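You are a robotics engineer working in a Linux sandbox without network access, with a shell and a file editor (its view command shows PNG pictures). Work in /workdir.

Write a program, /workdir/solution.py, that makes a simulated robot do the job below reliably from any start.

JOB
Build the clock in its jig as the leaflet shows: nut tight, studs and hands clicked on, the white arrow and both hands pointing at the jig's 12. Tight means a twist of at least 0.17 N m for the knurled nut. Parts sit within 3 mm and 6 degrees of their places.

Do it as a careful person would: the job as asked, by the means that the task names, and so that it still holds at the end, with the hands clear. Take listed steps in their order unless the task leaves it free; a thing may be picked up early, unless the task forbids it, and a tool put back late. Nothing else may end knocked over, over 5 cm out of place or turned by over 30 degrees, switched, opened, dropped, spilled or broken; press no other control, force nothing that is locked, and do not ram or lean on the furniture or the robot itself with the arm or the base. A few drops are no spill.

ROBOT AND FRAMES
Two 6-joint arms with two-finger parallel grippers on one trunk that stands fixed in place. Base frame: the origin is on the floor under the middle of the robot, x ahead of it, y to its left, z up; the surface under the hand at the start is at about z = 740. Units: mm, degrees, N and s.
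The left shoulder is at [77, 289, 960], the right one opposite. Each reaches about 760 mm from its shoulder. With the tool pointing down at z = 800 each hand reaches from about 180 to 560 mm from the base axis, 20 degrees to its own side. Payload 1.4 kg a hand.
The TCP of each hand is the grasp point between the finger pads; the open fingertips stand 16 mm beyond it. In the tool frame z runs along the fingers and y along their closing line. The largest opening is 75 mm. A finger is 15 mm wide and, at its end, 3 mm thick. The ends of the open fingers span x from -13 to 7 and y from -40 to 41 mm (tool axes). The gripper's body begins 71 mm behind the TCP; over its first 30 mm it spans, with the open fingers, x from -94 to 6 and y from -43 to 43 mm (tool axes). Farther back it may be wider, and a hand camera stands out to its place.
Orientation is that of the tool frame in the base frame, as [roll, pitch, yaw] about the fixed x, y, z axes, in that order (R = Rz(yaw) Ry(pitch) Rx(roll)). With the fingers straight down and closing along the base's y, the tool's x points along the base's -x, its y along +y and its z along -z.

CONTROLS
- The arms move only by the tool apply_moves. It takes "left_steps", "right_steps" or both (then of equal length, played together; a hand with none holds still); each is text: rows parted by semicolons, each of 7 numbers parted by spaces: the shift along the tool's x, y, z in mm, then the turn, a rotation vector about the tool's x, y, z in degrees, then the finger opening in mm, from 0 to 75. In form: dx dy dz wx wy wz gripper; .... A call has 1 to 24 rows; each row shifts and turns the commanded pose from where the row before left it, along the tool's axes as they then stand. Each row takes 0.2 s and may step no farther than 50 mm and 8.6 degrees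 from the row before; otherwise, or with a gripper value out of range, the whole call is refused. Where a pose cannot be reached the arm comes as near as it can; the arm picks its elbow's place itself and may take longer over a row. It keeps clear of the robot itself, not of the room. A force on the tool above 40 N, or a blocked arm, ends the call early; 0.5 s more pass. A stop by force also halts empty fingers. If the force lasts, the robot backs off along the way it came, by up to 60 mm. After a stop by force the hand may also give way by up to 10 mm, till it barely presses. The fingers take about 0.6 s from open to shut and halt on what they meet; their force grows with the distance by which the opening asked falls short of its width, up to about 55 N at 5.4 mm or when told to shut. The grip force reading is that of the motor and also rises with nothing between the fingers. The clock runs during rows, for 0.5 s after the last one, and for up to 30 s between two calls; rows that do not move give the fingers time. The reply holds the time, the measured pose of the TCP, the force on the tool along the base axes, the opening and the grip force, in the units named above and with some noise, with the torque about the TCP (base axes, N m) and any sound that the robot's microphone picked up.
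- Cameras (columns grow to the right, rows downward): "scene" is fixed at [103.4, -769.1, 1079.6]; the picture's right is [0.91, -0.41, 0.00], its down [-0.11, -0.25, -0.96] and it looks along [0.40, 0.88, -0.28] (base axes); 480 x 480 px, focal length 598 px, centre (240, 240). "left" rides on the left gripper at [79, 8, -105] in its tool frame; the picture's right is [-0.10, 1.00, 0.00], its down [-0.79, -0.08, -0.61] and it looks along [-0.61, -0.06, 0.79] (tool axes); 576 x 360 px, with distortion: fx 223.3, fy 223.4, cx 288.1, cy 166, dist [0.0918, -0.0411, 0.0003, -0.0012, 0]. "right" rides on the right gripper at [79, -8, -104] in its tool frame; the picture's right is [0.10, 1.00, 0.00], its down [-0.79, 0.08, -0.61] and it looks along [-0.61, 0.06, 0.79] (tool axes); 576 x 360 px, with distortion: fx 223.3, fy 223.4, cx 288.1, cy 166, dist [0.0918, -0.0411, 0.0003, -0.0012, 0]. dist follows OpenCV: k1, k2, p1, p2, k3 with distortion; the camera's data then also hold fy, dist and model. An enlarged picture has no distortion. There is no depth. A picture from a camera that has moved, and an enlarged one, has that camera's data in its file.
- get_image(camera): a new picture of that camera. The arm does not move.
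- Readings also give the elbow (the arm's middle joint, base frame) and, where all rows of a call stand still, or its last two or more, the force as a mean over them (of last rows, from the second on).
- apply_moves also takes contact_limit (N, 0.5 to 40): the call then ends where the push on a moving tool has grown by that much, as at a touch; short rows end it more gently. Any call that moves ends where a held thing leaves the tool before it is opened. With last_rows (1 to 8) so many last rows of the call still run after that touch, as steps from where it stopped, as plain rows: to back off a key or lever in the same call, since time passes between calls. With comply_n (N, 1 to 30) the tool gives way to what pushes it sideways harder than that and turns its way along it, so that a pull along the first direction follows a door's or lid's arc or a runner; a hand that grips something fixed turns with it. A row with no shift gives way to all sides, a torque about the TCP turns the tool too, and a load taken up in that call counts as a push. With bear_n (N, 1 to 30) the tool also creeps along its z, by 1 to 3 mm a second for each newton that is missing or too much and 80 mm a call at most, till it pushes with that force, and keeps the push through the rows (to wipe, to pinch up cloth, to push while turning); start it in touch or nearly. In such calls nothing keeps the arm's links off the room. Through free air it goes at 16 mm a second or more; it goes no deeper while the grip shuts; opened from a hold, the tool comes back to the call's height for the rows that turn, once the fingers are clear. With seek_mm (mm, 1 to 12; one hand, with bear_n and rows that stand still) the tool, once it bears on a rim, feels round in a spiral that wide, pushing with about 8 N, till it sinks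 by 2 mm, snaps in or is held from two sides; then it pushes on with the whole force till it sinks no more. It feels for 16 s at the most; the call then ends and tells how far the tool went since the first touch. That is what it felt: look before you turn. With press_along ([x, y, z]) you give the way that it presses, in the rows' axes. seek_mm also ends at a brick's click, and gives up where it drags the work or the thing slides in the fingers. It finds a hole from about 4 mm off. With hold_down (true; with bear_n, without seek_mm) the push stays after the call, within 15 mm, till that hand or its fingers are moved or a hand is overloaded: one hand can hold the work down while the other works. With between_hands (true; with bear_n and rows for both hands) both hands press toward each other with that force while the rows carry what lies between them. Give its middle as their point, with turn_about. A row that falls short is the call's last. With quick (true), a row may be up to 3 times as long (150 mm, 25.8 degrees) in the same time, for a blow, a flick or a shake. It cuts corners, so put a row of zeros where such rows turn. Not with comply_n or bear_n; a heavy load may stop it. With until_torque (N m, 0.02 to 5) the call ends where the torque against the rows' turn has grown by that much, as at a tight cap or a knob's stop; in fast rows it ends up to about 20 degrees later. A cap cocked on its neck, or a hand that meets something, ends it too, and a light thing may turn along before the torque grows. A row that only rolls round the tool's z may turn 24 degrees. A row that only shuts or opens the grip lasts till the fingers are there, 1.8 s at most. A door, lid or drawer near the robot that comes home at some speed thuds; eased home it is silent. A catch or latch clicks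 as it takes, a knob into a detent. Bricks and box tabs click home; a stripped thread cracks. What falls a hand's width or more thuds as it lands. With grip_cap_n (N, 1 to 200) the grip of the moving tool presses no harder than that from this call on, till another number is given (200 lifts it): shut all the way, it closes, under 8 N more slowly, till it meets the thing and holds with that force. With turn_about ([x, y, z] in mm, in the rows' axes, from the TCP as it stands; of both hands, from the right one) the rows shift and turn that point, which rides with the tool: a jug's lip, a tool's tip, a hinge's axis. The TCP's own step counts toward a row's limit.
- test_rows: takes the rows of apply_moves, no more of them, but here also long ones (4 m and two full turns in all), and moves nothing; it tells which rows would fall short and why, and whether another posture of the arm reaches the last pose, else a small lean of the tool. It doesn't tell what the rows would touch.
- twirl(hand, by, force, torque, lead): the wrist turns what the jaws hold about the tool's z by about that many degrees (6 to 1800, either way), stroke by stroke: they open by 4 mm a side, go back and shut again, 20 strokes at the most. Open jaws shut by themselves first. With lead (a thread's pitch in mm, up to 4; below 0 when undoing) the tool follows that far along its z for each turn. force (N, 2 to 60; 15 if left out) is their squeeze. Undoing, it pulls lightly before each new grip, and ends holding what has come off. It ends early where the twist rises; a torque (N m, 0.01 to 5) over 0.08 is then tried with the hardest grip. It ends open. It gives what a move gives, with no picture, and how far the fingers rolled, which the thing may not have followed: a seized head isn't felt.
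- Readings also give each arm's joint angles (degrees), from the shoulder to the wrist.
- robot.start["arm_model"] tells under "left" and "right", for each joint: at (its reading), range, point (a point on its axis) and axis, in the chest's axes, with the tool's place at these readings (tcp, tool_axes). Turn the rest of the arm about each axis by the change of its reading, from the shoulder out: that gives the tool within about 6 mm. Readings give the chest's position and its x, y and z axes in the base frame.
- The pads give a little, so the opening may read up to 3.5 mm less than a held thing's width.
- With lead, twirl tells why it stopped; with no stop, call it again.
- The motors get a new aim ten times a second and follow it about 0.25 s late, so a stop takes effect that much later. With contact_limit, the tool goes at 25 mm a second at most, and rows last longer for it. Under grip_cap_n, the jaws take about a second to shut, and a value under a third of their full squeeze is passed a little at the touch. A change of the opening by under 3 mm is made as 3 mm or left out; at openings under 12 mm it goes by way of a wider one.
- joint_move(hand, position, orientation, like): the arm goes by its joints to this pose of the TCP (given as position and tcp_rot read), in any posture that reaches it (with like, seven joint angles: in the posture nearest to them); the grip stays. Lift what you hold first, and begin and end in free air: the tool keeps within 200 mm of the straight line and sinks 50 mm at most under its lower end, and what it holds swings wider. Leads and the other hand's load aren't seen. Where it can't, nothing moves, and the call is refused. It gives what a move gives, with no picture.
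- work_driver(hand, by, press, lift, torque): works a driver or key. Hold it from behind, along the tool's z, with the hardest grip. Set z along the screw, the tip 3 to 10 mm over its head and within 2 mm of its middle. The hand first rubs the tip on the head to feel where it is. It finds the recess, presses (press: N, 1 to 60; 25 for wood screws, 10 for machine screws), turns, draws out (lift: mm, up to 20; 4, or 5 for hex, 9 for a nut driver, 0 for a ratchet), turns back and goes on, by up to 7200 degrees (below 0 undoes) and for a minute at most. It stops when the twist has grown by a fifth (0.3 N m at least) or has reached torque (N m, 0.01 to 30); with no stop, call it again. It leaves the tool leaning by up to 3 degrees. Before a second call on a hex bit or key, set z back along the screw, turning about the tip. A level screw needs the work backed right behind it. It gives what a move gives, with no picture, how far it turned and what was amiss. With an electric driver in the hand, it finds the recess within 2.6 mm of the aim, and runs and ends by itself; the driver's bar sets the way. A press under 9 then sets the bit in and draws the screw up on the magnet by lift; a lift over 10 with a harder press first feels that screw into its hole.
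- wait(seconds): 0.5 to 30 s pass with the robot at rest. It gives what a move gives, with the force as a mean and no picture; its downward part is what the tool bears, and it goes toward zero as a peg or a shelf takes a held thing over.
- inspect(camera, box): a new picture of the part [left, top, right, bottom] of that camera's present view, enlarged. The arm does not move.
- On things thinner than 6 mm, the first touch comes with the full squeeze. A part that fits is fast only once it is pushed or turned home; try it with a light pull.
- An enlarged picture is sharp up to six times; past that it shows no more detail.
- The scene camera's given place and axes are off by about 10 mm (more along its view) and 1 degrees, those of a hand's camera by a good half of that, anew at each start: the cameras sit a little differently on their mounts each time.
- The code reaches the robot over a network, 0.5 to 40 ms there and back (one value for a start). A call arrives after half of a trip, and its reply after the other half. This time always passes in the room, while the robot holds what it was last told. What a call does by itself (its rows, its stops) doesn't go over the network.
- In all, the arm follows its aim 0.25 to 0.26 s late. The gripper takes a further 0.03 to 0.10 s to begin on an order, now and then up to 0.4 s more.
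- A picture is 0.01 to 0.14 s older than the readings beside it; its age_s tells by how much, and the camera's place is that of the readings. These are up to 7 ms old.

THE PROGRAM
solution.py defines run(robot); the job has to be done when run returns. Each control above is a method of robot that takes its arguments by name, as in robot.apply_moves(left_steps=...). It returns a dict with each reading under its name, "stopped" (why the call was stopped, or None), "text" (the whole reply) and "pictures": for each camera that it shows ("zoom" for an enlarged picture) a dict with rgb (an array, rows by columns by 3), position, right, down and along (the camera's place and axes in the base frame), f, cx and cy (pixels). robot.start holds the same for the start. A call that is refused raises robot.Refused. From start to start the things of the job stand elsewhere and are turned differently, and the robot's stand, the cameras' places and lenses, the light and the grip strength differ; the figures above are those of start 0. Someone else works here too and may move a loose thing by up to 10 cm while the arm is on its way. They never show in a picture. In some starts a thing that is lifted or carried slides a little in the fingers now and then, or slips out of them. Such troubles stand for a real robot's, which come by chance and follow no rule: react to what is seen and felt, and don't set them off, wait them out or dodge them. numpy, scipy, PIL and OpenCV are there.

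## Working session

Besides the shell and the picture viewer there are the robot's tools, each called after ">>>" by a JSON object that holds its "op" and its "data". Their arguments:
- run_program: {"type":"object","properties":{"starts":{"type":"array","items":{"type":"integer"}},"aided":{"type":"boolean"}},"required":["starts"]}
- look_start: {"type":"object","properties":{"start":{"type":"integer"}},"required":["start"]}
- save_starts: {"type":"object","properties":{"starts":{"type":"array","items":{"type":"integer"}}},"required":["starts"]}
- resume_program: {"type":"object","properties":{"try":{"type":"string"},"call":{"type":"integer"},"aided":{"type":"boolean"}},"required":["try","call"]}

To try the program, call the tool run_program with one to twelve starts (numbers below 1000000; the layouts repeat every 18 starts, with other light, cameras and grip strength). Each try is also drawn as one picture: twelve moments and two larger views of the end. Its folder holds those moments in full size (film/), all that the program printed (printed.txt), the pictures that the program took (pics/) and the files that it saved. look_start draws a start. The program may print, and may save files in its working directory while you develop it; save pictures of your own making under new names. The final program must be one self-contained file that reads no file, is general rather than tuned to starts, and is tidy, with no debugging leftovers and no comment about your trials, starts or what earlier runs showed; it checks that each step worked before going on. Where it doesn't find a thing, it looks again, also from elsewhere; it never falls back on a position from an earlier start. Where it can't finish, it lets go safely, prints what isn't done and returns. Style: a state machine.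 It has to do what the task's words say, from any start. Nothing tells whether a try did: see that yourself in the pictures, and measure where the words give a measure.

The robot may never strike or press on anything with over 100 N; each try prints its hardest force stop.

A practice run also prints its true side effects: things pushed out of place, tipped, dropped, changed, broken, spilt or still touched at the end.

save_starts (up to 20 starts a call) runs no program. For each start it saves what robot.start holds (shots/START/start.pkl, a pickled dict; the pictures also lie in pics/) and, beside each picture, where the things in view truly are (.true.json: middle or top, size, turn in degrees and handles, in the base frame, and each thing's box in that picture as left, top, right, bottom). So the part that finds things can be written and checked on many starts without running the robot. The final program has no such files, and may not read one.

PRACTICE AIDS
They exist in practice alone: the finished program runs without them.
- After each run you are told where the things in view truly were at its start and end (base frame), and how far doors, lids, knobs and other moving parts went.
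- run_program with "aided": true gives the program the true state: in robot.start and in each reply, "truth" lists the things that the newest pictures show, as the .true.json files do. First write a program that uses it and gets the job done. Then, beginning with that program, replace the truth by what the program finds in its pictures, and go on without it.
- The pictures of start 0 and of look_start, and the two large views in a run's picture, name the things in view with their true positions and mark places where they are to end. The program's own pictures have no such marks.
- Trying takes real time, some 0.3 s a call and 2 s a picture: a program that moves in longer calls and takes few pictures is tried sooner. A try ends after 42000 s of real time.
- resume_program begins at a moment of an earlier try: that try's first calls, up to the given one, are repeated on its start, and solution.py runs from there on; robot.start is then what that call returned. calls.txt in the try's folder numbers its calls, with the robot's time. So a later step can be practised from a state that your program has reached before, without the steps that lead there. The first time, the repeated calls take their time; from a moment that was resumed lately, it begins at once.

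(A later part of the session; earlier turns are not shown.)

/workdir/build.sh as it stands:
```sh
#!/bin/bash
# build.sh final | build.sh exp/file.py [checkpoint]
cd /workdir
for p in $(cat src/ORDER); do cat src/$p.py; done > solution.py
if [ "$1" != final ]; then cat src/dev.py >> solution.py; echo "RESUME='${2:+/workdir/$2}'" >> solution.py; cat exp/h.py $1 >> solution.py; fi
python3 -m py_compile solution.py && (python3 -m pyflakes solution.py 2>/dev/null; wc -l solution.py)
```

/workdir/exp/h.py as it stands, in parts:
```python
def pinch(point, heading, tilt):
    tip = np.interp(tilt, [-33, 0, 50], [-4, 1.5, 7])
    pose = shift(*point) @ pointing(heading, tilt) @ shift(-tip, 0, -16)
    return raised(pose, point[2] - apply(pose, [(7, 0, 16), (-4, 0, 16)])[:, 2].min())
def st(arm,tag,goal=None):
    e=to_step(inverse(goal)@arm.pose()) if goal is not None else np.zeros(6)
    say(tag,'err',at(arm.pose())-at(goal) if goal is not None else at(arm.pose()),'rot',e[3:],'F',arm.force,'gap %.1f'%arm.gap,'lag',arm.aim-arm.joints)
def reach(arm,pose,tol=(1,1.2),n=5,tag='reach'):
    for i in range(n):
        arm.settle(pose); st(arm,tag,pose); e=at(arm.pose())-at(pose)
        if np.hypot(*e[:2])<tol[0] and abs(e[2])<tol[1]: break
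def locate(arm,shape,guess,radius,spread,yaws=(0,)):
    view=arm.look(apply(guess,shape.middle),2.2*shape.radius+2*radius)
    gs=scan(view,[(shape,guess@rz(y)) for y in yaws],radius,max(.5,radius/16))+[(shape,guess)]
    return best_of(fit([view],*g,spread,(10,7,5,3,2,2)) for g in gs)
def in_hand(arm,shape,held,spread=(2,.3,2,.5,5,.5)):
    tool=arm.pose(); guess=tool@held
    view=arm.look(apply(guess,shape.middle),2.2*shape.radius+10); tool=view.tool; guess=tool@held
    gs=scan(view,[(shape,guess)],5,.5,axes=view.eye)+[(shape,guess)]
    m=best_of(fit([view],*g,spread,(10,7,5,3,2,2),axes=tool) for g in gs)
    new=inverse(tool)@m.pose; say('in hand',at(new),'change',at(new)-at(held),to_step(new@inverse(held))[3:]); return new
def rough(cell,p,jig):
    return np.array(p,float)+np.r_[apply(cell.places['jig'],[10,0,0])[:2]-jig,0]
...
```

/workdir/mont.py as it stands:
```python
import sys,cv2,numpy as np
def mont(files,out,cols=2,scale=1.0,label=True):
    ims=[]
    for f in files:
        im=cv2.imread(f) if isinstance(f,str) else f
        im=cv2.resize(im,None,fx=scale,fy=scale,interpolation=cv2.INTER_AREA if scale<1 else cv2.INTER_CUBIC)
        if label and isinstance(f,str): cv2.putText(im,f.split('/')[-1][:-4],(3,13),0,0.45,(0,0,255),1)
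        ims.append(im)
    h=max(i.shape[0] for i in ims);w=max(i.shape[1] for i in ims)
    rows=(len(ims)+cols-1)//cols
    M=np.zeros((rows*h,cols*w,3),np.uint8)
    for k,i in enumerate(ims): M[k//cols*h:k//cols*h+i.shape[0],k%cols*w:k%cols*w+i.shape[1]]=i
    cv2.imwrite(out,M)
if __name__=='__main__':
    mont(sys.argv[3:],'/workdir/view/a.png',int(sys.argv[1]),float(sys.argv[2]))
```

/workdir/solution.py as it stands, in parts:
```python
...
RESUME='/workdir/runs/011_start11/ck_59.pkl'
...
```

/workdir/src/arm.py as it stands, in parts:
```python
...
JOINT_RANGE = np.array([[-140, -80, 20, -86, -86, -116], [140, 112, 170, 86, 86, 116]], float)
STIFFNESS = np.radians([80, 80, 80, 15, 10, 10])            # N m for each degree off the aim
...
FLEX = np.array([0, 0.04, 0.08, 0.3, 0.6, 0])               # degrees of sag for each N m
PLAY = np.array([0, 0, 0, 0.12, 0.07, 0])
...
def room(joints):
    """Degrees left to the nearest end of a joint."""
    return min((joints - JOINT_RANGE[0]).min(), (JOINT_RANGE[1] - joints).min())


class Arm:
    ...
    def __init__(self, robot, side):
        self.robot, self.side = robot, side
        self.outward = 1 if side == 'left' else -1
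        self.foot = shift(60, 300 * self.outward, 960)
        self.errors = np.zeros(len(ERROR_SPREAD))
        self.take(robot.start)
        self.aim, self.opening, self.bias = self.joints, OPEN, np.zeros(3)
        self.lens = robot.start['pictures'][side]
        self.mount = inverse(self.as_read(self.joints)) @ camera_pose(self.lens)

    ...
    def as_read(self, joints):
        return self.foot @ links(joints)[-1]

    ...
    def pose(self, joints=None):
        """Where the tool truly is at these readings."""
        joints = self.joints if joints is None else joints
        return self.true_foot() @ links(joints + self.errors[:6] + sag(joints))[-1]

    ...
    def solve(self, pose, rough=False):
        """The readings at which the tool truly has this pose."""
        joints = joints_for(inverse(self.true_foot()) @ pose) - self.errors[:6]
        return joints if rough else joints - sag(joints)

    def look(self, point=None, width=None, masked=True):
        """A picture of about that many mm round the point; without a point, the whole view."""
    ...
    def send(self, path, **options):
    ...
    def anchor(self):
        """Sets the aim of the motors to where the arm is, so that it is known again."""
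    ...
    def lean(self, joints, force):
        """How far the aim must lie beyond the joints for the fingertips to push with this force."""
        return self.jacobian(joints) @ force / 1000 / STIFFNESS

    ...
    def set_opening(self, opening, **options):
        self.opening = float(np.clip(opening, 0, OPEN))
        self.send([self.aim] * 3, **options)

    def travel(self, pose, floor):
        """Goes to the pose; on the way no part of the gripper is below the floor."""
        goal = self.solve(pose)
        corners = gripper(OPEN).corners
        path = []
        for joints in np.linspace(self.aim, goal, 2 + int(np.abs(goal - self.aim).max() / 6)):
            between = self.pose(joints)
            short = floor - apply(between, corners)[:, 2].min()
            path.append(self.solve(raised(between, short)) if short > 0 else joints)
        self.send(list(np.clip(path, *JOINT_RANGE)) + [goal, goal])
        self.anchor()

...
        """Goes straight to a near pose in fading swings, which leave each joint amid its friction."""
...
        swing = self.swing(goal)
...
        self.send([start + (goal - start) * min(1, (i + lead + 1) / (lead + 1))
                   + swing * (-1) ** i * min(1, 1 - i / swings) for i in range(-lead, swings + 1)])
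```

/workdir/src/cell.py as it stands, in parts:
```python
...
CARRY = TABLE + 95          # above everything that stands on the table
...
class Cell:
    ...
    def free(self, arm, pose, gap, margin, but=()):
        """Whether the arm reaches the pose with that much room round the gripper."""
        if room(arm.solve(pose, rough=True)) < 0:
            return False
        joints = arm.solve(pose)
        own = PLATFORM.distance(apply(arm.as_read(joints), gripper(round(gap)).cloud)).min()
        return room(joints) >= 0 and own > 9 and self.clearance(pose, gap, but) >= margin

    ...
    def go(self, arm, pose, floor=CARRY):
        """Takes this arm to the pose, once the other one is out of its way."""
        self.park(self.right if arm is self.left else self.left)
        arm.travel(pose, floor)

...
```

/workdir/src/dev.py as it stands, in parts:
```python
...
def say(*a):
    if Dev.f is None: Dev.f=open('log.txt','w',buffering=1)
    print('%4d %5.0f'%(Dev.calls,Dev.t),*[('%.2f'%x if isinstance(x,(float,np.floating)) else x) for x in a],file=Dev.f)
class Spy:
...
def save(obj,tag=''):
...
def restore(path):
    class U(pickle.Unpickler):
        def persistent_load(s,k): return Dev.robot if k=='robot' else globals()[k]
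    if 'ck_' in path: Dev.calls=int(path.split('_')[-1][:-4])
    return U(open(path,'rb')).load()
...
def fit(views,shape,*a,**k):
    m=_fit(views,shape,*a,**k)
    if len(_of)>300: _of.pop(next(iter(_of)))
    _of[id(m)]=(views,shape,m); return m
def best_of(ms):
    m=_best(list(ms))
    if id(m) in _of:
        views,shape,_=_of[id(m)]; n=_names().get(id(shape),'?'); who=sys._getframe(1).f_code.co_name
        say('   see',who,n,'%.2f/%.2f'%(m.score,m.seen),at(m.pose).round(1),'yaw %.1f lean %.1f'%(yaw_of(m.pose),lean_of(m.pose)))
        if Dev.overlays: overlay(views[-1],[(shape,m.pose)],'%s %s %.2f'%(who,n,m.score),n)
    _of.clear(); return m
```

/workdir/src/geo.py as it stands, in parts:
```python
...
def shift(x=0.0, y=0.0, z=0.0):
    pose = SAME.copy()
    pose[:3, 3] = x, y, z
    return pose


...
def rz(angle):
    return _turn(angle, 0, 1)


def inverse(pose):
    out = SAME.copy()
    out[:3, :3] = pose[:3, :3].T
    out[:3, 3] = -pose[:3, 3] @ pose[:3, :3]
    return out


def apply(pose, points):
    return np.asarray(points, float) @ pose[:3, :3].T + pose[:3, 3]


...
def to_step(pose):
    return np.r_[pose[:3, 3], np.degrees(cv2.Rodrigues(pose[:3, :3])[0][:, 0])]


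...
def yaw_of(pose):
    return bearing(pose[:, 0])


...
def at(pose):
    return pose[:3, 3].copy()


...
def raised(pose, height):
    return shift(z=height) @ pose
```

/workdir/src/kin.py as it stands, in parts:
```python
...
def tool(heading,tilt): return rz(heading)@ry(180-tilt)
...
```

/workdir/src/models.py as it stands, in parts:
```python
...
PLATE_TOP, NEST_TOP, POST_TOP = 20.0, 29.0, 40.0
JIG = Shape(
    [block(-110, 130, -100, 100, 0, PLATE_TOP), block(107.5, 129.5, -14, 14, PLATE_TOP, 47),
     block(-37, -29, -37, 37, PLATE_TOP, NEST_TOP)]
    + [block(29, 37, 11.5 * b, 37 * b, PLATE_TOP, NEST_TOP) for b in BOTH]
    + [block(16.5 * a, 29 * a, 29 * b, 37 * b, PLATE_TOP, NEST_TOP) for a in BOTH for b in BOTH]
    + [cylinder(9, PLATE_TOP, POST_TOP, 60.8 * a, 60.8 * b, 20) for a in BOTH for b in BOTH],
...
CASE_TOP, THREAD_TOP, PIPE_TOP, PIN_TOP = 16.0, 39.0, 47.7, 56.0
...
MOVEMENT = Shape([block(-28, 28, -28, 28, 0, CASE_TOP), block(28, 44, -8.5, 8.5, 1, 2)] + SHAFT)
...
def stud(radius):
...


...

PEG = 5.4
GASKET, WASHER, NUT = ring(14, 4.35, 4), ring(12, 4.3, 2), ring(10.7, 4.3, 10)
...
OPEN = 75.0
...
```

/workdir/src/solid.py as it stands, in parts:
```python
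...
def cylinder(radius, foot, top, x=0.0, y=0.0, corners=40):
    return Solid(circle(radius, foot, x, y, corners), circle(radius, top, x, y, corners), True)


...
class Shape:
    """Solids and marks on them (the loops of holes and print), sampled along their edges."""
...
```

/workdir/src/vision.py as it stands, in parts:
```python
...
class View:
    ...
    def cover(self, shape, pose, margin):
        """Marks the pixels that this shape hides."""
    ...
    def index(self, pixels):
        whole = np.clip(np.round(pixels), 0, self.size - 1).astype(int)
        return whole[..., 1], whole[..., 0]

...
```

```bash
cd /workdir
python3 - <<'E'
s=open('/workdir/src/arm.py').read()
s=s.replace("FRICTION = np.array([0.3, 0.9, 0.5, 0.75, 0.5, 0.5])        # degrees by which a joint trails its aim\nDITHER = np.array([0.7, 1.4, 1.0, 1.6, 1.3, 1.3])           # a swing that frees each joint\n",
"FRICTION = np.array([0.3, 1.1, 0.8, 0.75, 0.5, 0.5])        # degrees by which a joint trails its aim\nDITHER = np.array([0.9, 2.4, 2.2, 2.6, 2.0, 1.8])           # a swing that frees each joint\n")
i=s.index("        self.bias = np.zeros(3)\n        self.send(list")
s=s[:i]+'''        self.send(list(np.clip(path, *JOINT_RANGE)) + [goal, goal])
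        self.anchor()

    def settle(self, pose, force=(0, 0, 0), swings=9):
        """Goes straight to a near pose in fading swings, which leave each joint amid its friction."""
        start, goal = self.aim, self.solve(pose)
        swing = self.swing(goal)
        goal = goal + self.lean(goal, force)
        lead = int(np.linalg.norm(to_step(inverse(self.as_read(start)) @ self.as_read(goal))) / 6)
        self.send([start + (goal - start) * min(1, (i + lead + 1) / (lead + 1))
                   + swing * (-1) ** i * min(1, 1 - i / swings) for i in range(-lead, swings + 1)])
'''
open('/workdir/src/arm.py','w').write(s)
s=open('/workdir/src/models.py').read()
s=s.replace("    return Shape([cylinder(radius, 0, 10), cylinder(2.5, -PEG, 0, corners=20)], spacing=0.8)","    return Shape([cylinder(radius, 0, 9.4), cylinder(2.4, 0.4 - PEG, 0, corners=20)], spacing=0.8)").replace("PEG = 5.0","PEG = 5.4")
open('/workdir/src/models.py','w').write(s)
E
cat >> exp/h.py <<'E'
def choose(cell,arm,poses,low,gap,free_yaw=False,tilts=(15,10,20,5,25,0,30,35,40,45,-10,-20,-28)):
    for t in tilts:
        c=[]
        for h in range(0,360,10):
            G=pinch(np.array([0,0,low]),h,t)
            if all(cell.free(arm,p@G,gap,0) for p in poses): c.append((min(room(arm.solve(p@G)) for p in poses)-.1*sum(abs(arm.solve(p@G)[5]) for p in poses),min(room(arm.solve(p@G)) for p in poses),h))
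        c=[x for x in c if x[1]>12]
        if c: h=max(c)[2]; say('grasp',h,t,max(c)); return pinch(np.array([0,0,low]),h,t)
def pick(cell,arm,shape,guess,G,width,force=30,yaws=(0,),sp=(5,5,1,.5,.5,.01),radius=12,tolz=1.5):
    arm.opening=min(75,width+20)
    cell.go(arm,raised(guess@G,CARRY+20-(guess@G)[2,3])); reach(arm,raised(guess@G,35),n=1)
    p=locate(arm,shape,guess,radius,sp,yaws).pose
    reach(arm,p@G,(2,tolz)); p=locate(arm,shape,p,2,sp).pose
    held=inverse(arm.pose())@p; held[1,3]=0
    arm.set_opening(0,grip_cap_n=force); st(arm,'shut',p@G)
    reach(arm,raised(p@G,25),n=1); held=in_hand(arm,shape,held); return held
def let_go(arm,w):
    arm.settle(arm.pose(),swings=2); arm.set_opening(w); st(arm,'open'); arm.settle(raised(arm.pose(),60),swings=1)
def put(cell,arm,shape,held,goal,entry,target=None,force=3):
    arm.settle(raised(arm.pose(),CARRY+40-arm.pose()[2,3]),swings=1)
    cell.go(arm,raised(goal@inverse(held),entry+40),CARRY+20)
    reach(arm,raised(goal@inverse(held),entry+8),n=1); held=in_hand(arm,shape,held)
    if target: goal=target(goal,held)
    reach(arm,raised(goal@inverse(held),entry+4),(.8,3))
    for i in range(5):
        arm.settle(goal@inverse(held),(0,0,-force)); st(arm,'push',goal@inverse(held))
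        if (arm.pose()@held)[2,3]-goal[2,3]<2: break
    held=in_hand(arm,shape,held); return held,goal
E
cat > exp/f3.py <<'E'
def run(robot):
    r=Spy(robot); cell=restore(RESUME); L=cell.left; jig=cell.places['jig']
    p=shift(*rough(cell,(440,-55,749),(418,140)))@rz(81)@shift(-8); goal=raised(jig,PLATE_TOP)
    G=choose(cell,L,[p,goal],23,30)
    held=pick(cell,L,MOVEMENT,p,G,10,yaws=(-4,0,4),sp=(5,5,1,.5,.5,4))
    def target(goal,held):
        v=L.look(at(goal),130); v.cover(MOVEMENT,v.tool@held,4)
        m=best_of([fit([v],JIG,jig,[2,2,1,.3,.3,.5])]); say('jig moved',at(m.pose)-at(jig)); return raised(m.pose,PLATE_TOP)
    held,goal=put(cell,L,MOVEMENT,held,goal,9,target)
    let_go(L,30); m=locate(L,MOVEMENT,goal,2,(2,2,2,2,2,2)); say('placed',to_step(inverse(goal)@m.pose)); cell.mv=shift(*at(m.pose)[:2],goal[2,3])@rz(yaw_of(jig))
    save(cell,'movement')
    p=cell.places['tray']@shift(38,-122,17)
    G=choose(cell,L,[p],.5,45)
    held=pick(cell,L,GASKET,p,G,28,force=15,radius=6,tolz=1)
    goal=raised(cell.mv,CASE_TOP); goal=max((goal@rz(y) for y in range(0,360,10)),key=lambda g:room(L.solve(g@G))*cell.free(L,g@G,40,0))
    def target(goal,held):
        v=L.look(at(raised(goal,20)),70); v.cover(GASKET,v.tool@held,4)
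        m=best_of([fit([v],MOVEMENT,cell.mv,[2,2,1,.3,.3,2])]); say('mv moved',at(m.pose)-at(cell.mv)); return shift(*(at(m.pose)-at(cell.mv)))@goal
    held,goal=put(cell,L,GASKET,held,goal,40,target,2)
    let_go(L,40); save(cell,'gasket')
E
./build.sh exp/f3.py runs/011_start11/ck_59.pkl
```

```text
975 solution.py
```

>>> {"op": "resume_program", "data": {"try": "011_start11", "call": 59}}

```text
start 11: the program ran to its end; ended at 264 s after 68 calls; force stops 0; side effects: none; picture: runs/016_start11/film.png
truly, at the start (base frame, mm): clock jig middle [418.0, 140.0, 764.0], turned -90.0 degrees; clock movement middle [440.0, -55.0, 777.0], turned -9.0 degrees; rubber gasket middle [313.0, -276.0, 759.0], turned -89.0 degrees; poured clock face middle [369.0, 503.0, 782.0], turned -93.0 degrees; brass washer middle [248.0, -278.0, 758.0], turned -89.0 degrees; knurled nut middle [415.0, -147.0, 754.0], turned -13.0 degrees; quarter stud middle [200.0, -62.0, 757.0], turned -65.0 degrees; hour stud middle [272.0, -133.0, 759.0], turned -89.0 degrees; hour stud middle [317.0, -176.0, 759.0], turned -89.0 degrees; quarter stud middle [193.0, -254.0, 748.0], turned 29.0 degrees; hour stud middle [290.0, -27.0, 746.0], turned 146.0 degrees; hour stud middle [192.0, 46.0, 746.0], turned 169.0 degrees; quarter stud middle [273.0, -177.0, 759.0], turned -89.0 degrees; hour stud middle [318.0, -220.0, 759.0], turned -89.0 degrees; hour stud middle [274.0, 19.0, 746.0], turned -139.0 degrees; quarter stud middle [316.0, -132.0, 759.0], turned -89.0 degrees
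truly, at the end (base frame, mm): clock jig middle [418.0, 140.0, 764.0], turned -90.0 degrees; clock movement middle [417.0, 140.0, 790.0], turned -90.0 degrees; rubber gasket middle [409.0, 139.0, 780.0], turned 10.0 degrees; poured clock face middle [369.0, 503.0, 782.0], turned -93.0 degrees; brass washer middle [248.0, -278.0, 758.0], turned -89.0 degrees; knurled nut middle [415.0, -147.0, 754.0], turned -13.0 degrees; hour stud middle [272.0, -133.0, 759.0], turned -89.0 degrees; hour stud middle [317.0, -176.0, 759.0], turned -89.0 degrees; hour stud middle [290.0, -27.0, 746.0], turned 146.0 degrees; quarter stud middle [273.0, -177.0, 759.0], turned -89.0 degrees; hour stud middle [318.0, -220.0, 759.0], turned -89.0 degrees; hour stud middle [274.0, 19.0, 746.0], turned -139.0 degrees; quarter stud middle [316.0, -132.0, 759.0], turned -89.0 degrees; hour stud middle [266.0, -30.0, 746.0], turned -39.0 degrees; hour stud middle [274.0, -221.0, 759.0], turned -89.0 degrees; hour hand middle [399.0, -229.0, 761.0], turned -89.0 degrees
```

```bash
cd /workdir; d=$(ls -d runs/*|tail -1); echo $d; cut -c1-150 $d/log.txt; python3 mont.py 4 0.75 $d/o/*
```

```text
runs/016_start11
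  59     0 grasp 260 15 (np.float64(28.85026641061593), np.float64(38.77789053438893), 260)
  66   130 reach err [-1.2   1.55 -3.52] rot [-0.27  0.62 -0.02] F [ 0.8 -0.8 -0.3] gap 30.4 lag [-0.04 -0.46  0.11 -0.32 -0.03  0.05]
  67   130    see locate MOVEMENT 0.56/0.99 [432.  -57.  748.1] yaw 82.6 lean 0.3
  68   136 reach err [-0.99 -0.34  0.8 ] rot [-0.17  0.14 -0.  ] F [-0.9  1.  -0.3] gap 30.4 lag [ 0.13 -0.06  0.32 -0.47  0.13  0.16]
  69   136    see locate MOVEMENT 0.60/0.92 [432.5 -56.9 747.1] yaw 82.6 lean 0.6
  70   138 shut err [ 0.4  -1.93  4.09] rot [ 0.35 -0.   -0.24] F [ 0.31 -0.44  1.21] gap 5.9 lag [ 0.1  -0.1   0.93 -0.63  0.03  0.17]
  71   142 reach err [ 0.2   0.47 -2.49] rot [ 0.02  0.04 -0.05] F [-0.9 -0.7 -0.2] gap 5.9 lag [-0.06 -0.11 -0.37  0.47 -0.05 -0.02]
  72   142    see in_hand MOVEMENT 0.68/0.75 [432.8 -56.  764.5] yaw 82.5 lean 1.1
  72   142 in hand [10.73  0.55 43.86] change [2.17 0.55 3.1 ] [-0.37  0.31  0.12]
  76   156 reach err [-1.86  0.77 -2.33] rot [ 0.48 -0.04 -0.24] F [-0.9  0.2 -0.8] gap 6.3 lag [-0.07 -0.27 -0.18 -0.03 -0.17  0.05]
  77   156    see in_hand MOVEMENT 0.60/0.74 [396.9 147.  774.2] yaw 0.9 lean 0.6
  77   156 in hand [11.09  0.49 43.83] change [ 0.36 -0.05 -0.03] [-0.08  0.27 -0.05]
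  78   156    see target JIG 0.76/0.38 [397.2 145.6 740.1] yaw 0.7 lean 0.1
  78   156 jig moved [-0.64 -0.85  0.07]
  79   158 reach err [-1.95  1.18 -2.87] rot [ 0.39  0.07 -0.06] F [-0.4  0.2 -1.2] gap 6.3 lag [-0.06 -0.22 -0.4   0.21 -0.04 -0.1 ]
  80   161 reach err [-2.04  0.67 -2.17] rot [ 0.62 -0.04  0.04] F [ 1.6  0.4 -0.3] gap 6.3 lag [-0.05 -0.31 -0.08 -0.23 -0.2  -0.25]
  81   163 reach err [-1.16  1.19 -2.18] rot [ 0.23  0.18 -0.26] F [-0.5 -0.5 -0.7] gap 6.3 lag [-0.04 -0.2  -0.25  0.17  0.11  0.14]
  82   166 reach err [-2.63  1.08 -0.85] rot [ 0.56  0.07 -0.15] F [-0.6  0.4  0.2] gap 6.3 lag [-0.02 -0.02 -0.18 -0.37 -0.08 -0.03]
  83   168 reach err [-1.73  0.49 -1.67] rot [ 0.49  0.07 -0.06] F [ 1.2  0.1 -0.6] gap 6.3 lag [ 0.02 -0.25 -0.04 -0.2  -0.06 -0.06]
  84   171 push err [-1.16 -0.09  7.33] rot [ 0.21 -0.21 -0.27] F [-0.2  0.3  4.5] gap 6.3 lag [-0.05  0.9   0.55 -1.57 -0.27  0.19]
  85   174 push err [-1.46  0.31  7.37] rot [ 0.24 -0.11 -0.45] F [-1.2  0.8  3.7] gap 6.3 lag [-0.05  0.91  0.54 -1.65 -0.18  0.35]
  86   176 push err [-1.37  0.47  7.  ] rot [ 0.52 -0.23 -0.26] F [-1.3  0.3  3.1] gap 6.3 lag [-0.16  0.71  0.77 -1.94 -0.37 -0.03]
  87   179 push err [-1.73 -0.37  7.14] rot [ 0.23 -0.21 -0.18] F [-1.4  0.5  3. ] gap 6.3 lag [ 0.03  0.95  0.42 -1.5  -0.27  0.16]
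  88   181 push err [-2.13 -0.67  7.03] rot [ 0.29 -0.31 -0.27] F [-1.1  0.8  3.5] gap 6.3 lag [ 0.04  0.95  0.39 -1.5  -0.38  0.26]
  89   181    see in_hand MOVEMENT 0.60/0.75 [395.7 144.7 767.1] yaw 1.3 lean 0.8
  89   181 in hand [11.46  0.34 43.4 ] change [ 0.38 -0.16 -0.43] [ 0.11  0.59 -0.5 ]
  91   184 open err [395.59 145.91 812.86] rot [0. 0. 0.] F [-1.13  0.23  0.44] gap 30.1 lag [-0.13  0.03  0.2  -0.55 -0.17 -0.08]
  93   187    see locate MOVEMENT 0.34/1.00 [396.3 144.9 760.3] yaw 1.8 lean 1.7
  93   187 placed [-0.94 -0.68  0.19 -0.07  1.59  1.09]
  93   187 == checkpoint movement real 63 cpu 1
  93   187 grasp 290 35 (np.float64(26.312389909820645), np.float64(26.50349834252834), 290)
  97   198 reach err [ 0.47  0.8  -1.38] rot [-0.21  0.06  0.01] F [-0.7  1.6 -0.6] gap 48.3 lag [-0.01  0.07 -0.42  0.31  0.2  -0.03]
  98   198    see locate GASKET 0.53/1.00 [ 306.3 -270.6  755.8] yaw 1.9 lean 0.1
  99   203 reach err [-0.01  0.84 -1.1 ] rot [0.07 0.24 0.03] F [ 0.1  2.3 -0.3] gap 48.3 lag [-0.05 -0.12  0.09 -0.2  -0.1  -0.07]
 100   206 reach err [-0.49  1.95 -3.98] rot [-0.06  0.45  0.1 ] F [-0.9  3.1 -0.4] gap 48.3 lag [ 0.   -0.2  -0.33  0.1   0.07 -0.11]
 101   208 reach err [ 0.29  1.2  -1.7 ] rot [-0.26  0.36  0.1 ] F [ 1.9 -3.6 -0.4] gap 48.3 lag [ 0.01 -0.24  0.24 -0.34  0.28 -0.1 ]
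 102   210 reach err [-0.19  2.3  -6.47] rot [-0.09  0.44 -0.06] F [-1.   3.   0.3] gap 48.3 lag [-0.04 -0.35 -0.64  0.56  0.07  0.01]
 103   213 reach err [-0.57 -0.5  -0.22] rot [ 0.09 -0.07 -0.03] F [ 1.1 -2.6  0.2] gap 48.3 lag [ 0.05 -0.02 -0.03  0.13 -0.06  0.07]
 104   213    see locate GASKET 0.50/1.00 [ 307.1 -273.1  755. ] yaw 1.9 lean 0.2
 105   216 shut err [-0.88  2.96  1.82] rot [-0.04 -0.24 -0.13] F [-0.69  1.23  0.93] gap 24.5 lag [-0.    0.16 -0.05 -0.12  0.07  0.11]
 106   220 reach err [-0.3   1.98 -5.73] rot [-0.14  0.57 -0.1 ] F [ 2.4 -4.6 -0.1] gap 24.5 lag [-0.   -0.44 -0.22  0.09  0.15  0.08]
 107   220    see in_hand GASKET 0.40/0.72 [ 307.9 -273.2  772.8] yaw 2.0 lean 1.4
 107   220 in hand [ 5.39 -0.34 18.84] change [ 0.74 -0.34  0.49] [-0.02  0.35  0.02]
 111   232 reach err [-1.54 -0.77 -0.74] rot [0.12 0.14 0.2 ] F [ 0.3  0.1 -0.4] gap 24.5 lag [ 0.18  0.07 -0.25  0.12 -0.13 -0.01]
 112   232    see in_hand GASKET 0.43/0.73 [394.7 143.9 822.9] yaw 100.4 lean 0.0
 112   232 in hand [ 5.31 -0.3  19.04] change [-0.09  0.04  0.2 ] [-0.01 -0.07  0.  ]
 113   232    see target MOVEMENT 0.21/0.65 [396.3 144.9 759.9] yaw 0.1 lean 0.0
 113   232 mv moved [ 0.05  0.02 -0.16]
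 114   234 reach err [-0.82  0.69  0.63] rot [-0.02 -0.15 -0.1 ] F [-1.  -0.2  0. ] gap 24.5 lag [ 0.04  0.3  -0.29  0.04  0.15  0.12]
 115   237 reach err [-1.33  1.28 -0.45] rot [-0.29  0.09  0.05] F [-0.8 -0.5  1. ] gap 24.5 lag [-0.03  0.07 -0.15 -0.23  0.06  0.1 ]
 116   240 reach err [-1.5   0.23 -1.6 ] rot [-0.08  0.19  0.19] F [-1.4  1.1  0.3] gap 24.5 lag [ 0.06 -0.07 -0.26  0.12 -0.11 -0.03]
 117   242 reach err [-0.85  0.98 -0.99] rot [-0.18  0.21  0.2 ] F [-0.4  0.6  0.4] gap 24.5 lag [-0.1  -0.07 -0.09 -0.08 -0.12 -0.15]
 118   245 reach err [-0.83  0.6  -1.45] rot [-0.28  0.18  0.04] F [ 0.4 -0.3  0.5] gap 24.5 lag [-0.02 -0.22  0.01 -0.16 -0.02  0.15]
 119   248 push err [1.49 1.45 2.52] rot [-0.36 -0.81  0.22] F [-0.2  0.7  2. ] gap 26.9 lag [ 0.09  0.19  0.24 -0.33  0.92 -0.18]
 120   251 push err [1.32 1.35 2.52] rot [-0.39 -0.96 -0.09] F [ 0.  -0.4  1.4] gap 26.9 lag [ 0.17  0.23  0.12 -0.26  1.09  0.2 ]
 121   254 push err [1.97 1.33 2.53] rot [-0.46 -0.73  0.05] F [ 0.  -0.3  1.8] gap 26.9 lag [ 0.03  0.07  0.48 -0.58  0.89  0.02]
 122   256 push err [2.11 0.56 2.27] rot [-0.27 -0.84  0.06] F [ 0.  -1.   1.8] gap 26.9 lag [ 0.14  0.05  0.37 -0.25  0.92 -0.01]
 123   259 push err [2.18 1.24 2.5 ] rot [-0.37 -0.83  0.06] F [ 0.2 -1.   0.7] gap 26.9 lag [ 0.05  0.09  0.39 -0.37  0.94 -0.05]
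 124   259    see in_hand GASKET 0.43/0.80 [399.3 146.3 778. ] yaw 100.9 lean 3.8
 124   259 in hand [ 4.79 -0.15 19.7 ] change [-0.52  0.15  0.65] [ 0.06 -2.93 -0.04]
 126   261 open err [393.9  142.56 797.36] rot [0. 0. 0.] F [ 0.5  -0.66  0.21] gap 39.9 lag [-0.04 -0.22  0.57 -0.61  0.29  0.53]
 127   264 == checkpoint gasket real 160 cpu 2
```

View /workdir/view/a.png

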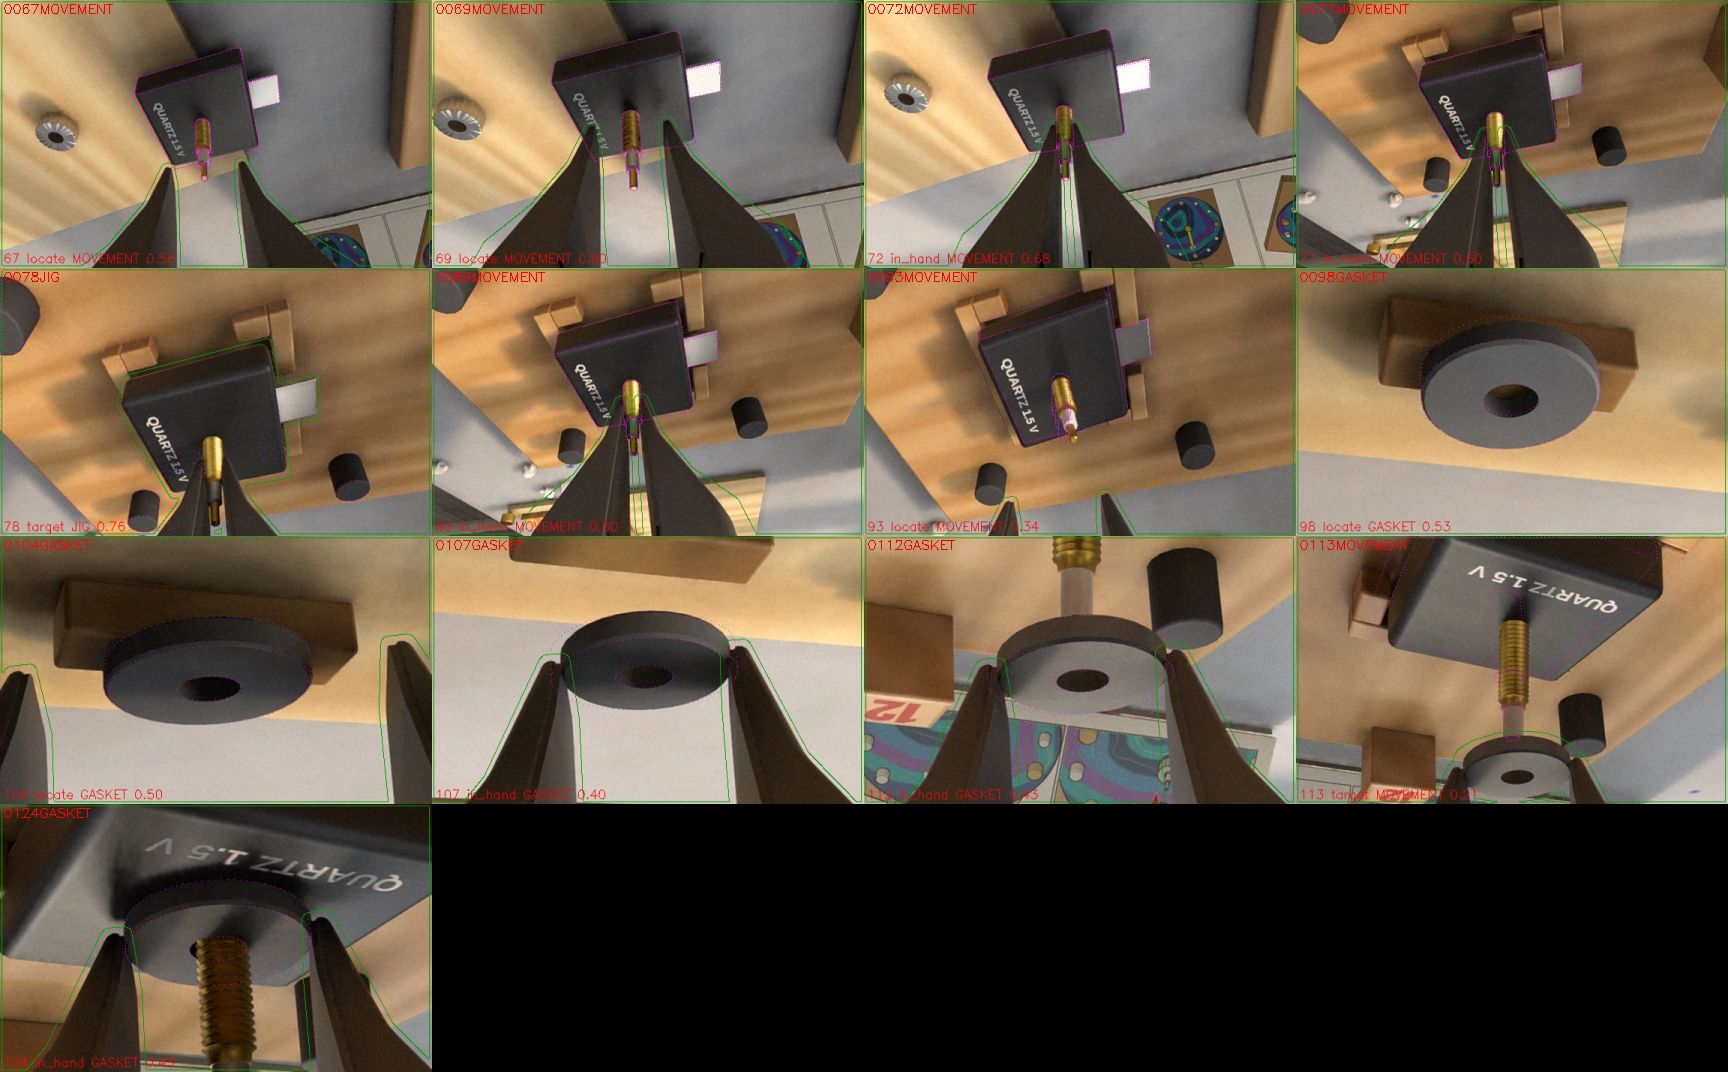

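```bash
cd /workdir; python3 - <<'E'
s=open('/workdir/src/arm.py').read()
s=s.replace('''        self.anchor()

    def settle''','''        self.anchor()
        self.bias, self.gain = np.zeros(3), 0.7

    def learn(self, miss):
        """Takes a share of this miss into the bias; the share shrinks as the misses average out."""
        self.bias = self.bias - self.gain * np.clip(miss, -5, 5)
        self.gain = max(0.3, self.gain / (1 + self.gain))

    def settle''').replace("start, goal = self.aim, self.solve(pose)","start, goal = self.aim, self.solve(shift(*self.bias) @ pose)").replace("self.aim, self.opening, self.bias = self.joints, OPEN, np.zeros(3)","self.aim, self.opening, self.bias, self.gain = self.joints, OPEN, np.zeros(3), 0.7")
s+='''
    def stir(self, pose, down, side, turns=3):
        """Pushes down at the pose while a fading push goes round and round it."""
        goal = self.solve(shift(*self.bias) @ pose)
        swing, count = self.swing(goal), 7 * turns
        self.send([goal + self.lean(goal, apply(rz(360 / 7 * i), [side * (1 - (i / count) ** 2), 0, -down]))
                   + 0.6 * swing * (-1) ** i * (i < count) for i in range(count + 1)])
'''
open('/workdir/src/arm.py','w').write(s)
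s=open('/workdir/exp/h.py').read()
s=s.replace("e=at(arm.pose())-at(pose)\n","e=at(arm.pose())-at(pose); arm.learn(e)\n")
s=s.replace("""    held=inverse(arm.pose())@p; held[1,3]=0
    arm.set_opening(0,grip_cap_n=force); st(arm,'shut',p@G)
""","""    arm.set_opening(0,grip_cap_n=force); st(arm,'shut',p@G); held=inverse(arm.pose())@p; held[1,3]=0
""")
i=s.index("    reach(arm,raised(goal@inverse(held),entry+4)")
s=s[:i]+'''    T=goal@inverse(held)
    def sunk(): return arm.pose()[2,3]-T[2,3]<(deep or entry-3)
    for i in range(6):
        reach(arm,raised(T,entry+4),(1,3),n=2 if i==0 else 1)
        arm.settle(raised(T,entry-1),(0,0,-force)); st(arm,'land',T)
        if sunk(): break
        in_hand(arm,shape,held)
        arm.stir(raised(T,entry-1),force,force); st(arm,'stir',T)
        if sunk(): break
    arm.settle(T,(0,0,-force)); st(arm,'down',T)
    held=in_hand(arm,shape,held); return held,goal
'''
s=s.replace("target=None,force=3):","target=None,force=3,deep=None):")
open('/workdir/exp/h.py','w').write(s)
s=open('/workdir/exp/f3.py').read().replace("force=15","force=6")
open('/workdir/exp/f3.py','w').write(s)
E
./build.sh exp/f3.py runs/011_start11/ck_59.pkl
cat > last.sh <<'E'
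#!/bin/bash
cd /workdir; d=$(ls -d runs/*|tail -1); echo $d; sed -e 's/ lag .*//' -e 's/  */ /g' $d/log.txt | grep -vE "${1:-zzzz}"; tail -5 $d/printed.txt; [ -d $d/o ] && python3 mont.py 4 0.7 $(ls $d/o/* | tail -${2:-16})
E
chmod +x last.sh
```

```text
993 solution.py
```

>>> {"op": "resume_program", "data": {"try": "011_start11", "call": 59}}

```text
start 11: the program crashed; ended at 344 s after 100 calls; force stops 0; side effects: ck works is still touched; picture: runs/017_start11/film.png
truly, at the start (base frame, mm): clock jig middle [418.0, 140.0, 764.0], turned -90.0 degrees; clock movement middle [440.0, -55.0, 777.0], turned -9.0 degrees; rubber gasket middle [313.0, -276.0, 759.0], turned -89.0 degrees; poured clock face middle [369.0, 503.0, 782.0], turned -93.0 degrees; brass washer middle [248.0, -278.0, 758.0], turned -89.0 degrees; knurled nut middle [415.0, -147.0, 754.0], turned -13.0 degrees; quarter stud middle [200.0, -62.0, 757.0], turned -65.0 degrees; hour stud middle [272.0, -133.0, 759.0], turned -89.0 degrees; hour stud middle [317.0, -176.0, 759.0], turned -89.0 degrees; quarter stud middle [193.0, -254.0, 748.0], turned 29.0 degrees; hour stud middle [290.0, -27.0, 746.0], turned 146.0 degrees; hour stud middle [192.0, 46.0, 746.0], turned 169.0 degrees; quarter stud middle [273.0, -177.0, 759.0], turned -89.0 degrees; hour stud middle [318.0, -220.0, 759.0], turned -89.0 degrees; hour stud middle [274.0, 19.0, 746.0], turned -139.0 degrees; quarter stud middle [316.0, -132.0, 759.0], turned -89.0 degrees
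truly, at the end (base frame, mm): clock jig middle [418.0, 140.0, 764.0], turned -90.0 degrees; clock movement middle [417.0, 140.0, 790.0], turned -90.0 degrees; rubber gasket middle [388.0, 126.0, 780.0], turned -125.0 degrees; poured clock face middle [369.0, 503.0, 782.0], turned -93.0 degrees; brass washer middle [247.0, -277.0, 758.0], turned -89.0 degrees; knurled nut middle [414.0, -147.0, 754.0], turned -13.0 degrees; hour stud middle [271.0, -133.0, 759.0], turned -89.0 degrees; hour stud middle [316.0, -176.0, 759.0], turned -89.0 degrees; hour stud middle [290.0, -27.0, 746.0], turned 146.0 degrees; quarter stud middle [272.0, -177.0, 759.0], turned -89.0 degrees; hour stud middle [317.0, -220.0, 759.0], turned -89.0 degrees; hour stud middle [274.0, 19.0, 746.0], turned -139.0 degrees; quarter stud middle [315.0, -132.0, 759.0], turned -89.0 degrees; hour stud middle [266.0, -30.0, 746.0], turned -39.0 degrees; hour stud middle [273.0, -221.0, 759.0], turned -89.0 degrees; hour hand middle [397.0, -229.0, 761.0], turned -89.0 degrees
Traceback (most recent call last):
  File "solution.py", line 992, in run
    held,goal=put(cell,L,GASKET,held,goal,40,target,2)
              ~~~^^^^^^^^^^^^^^^^^^^^^^^^^^^^^^^^^^^^^
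  File "solution.py", line 972, in put
    arm.settle(T,(0,0,-force)); st(arm,'down',T)
    ~~~~~~~~~~^^^^^^^^^^^^^^^^
  File "solution.py", line 647, in settle
    self.send([start + (goal - start) * min(1, (i + lead + 1) / (lead + 1))
    ~~~~~~~~~^^^^^^^^^^^^^^^^^^^^^^^^^^^^^^^^^^^^^^^^^^^^^^^^^^^^^^^^^^^^^^
  File "solution.py", line 591, in send
    raise Trouble(f"the {self.side} arm was stopped: {reply['stopped'] or 'out of reach'}")
<run_path>.Trouble: the left arm was stopped: stopped in row 7 (left hand): the held thing left the tool; the commanded pose is now the measured one
```

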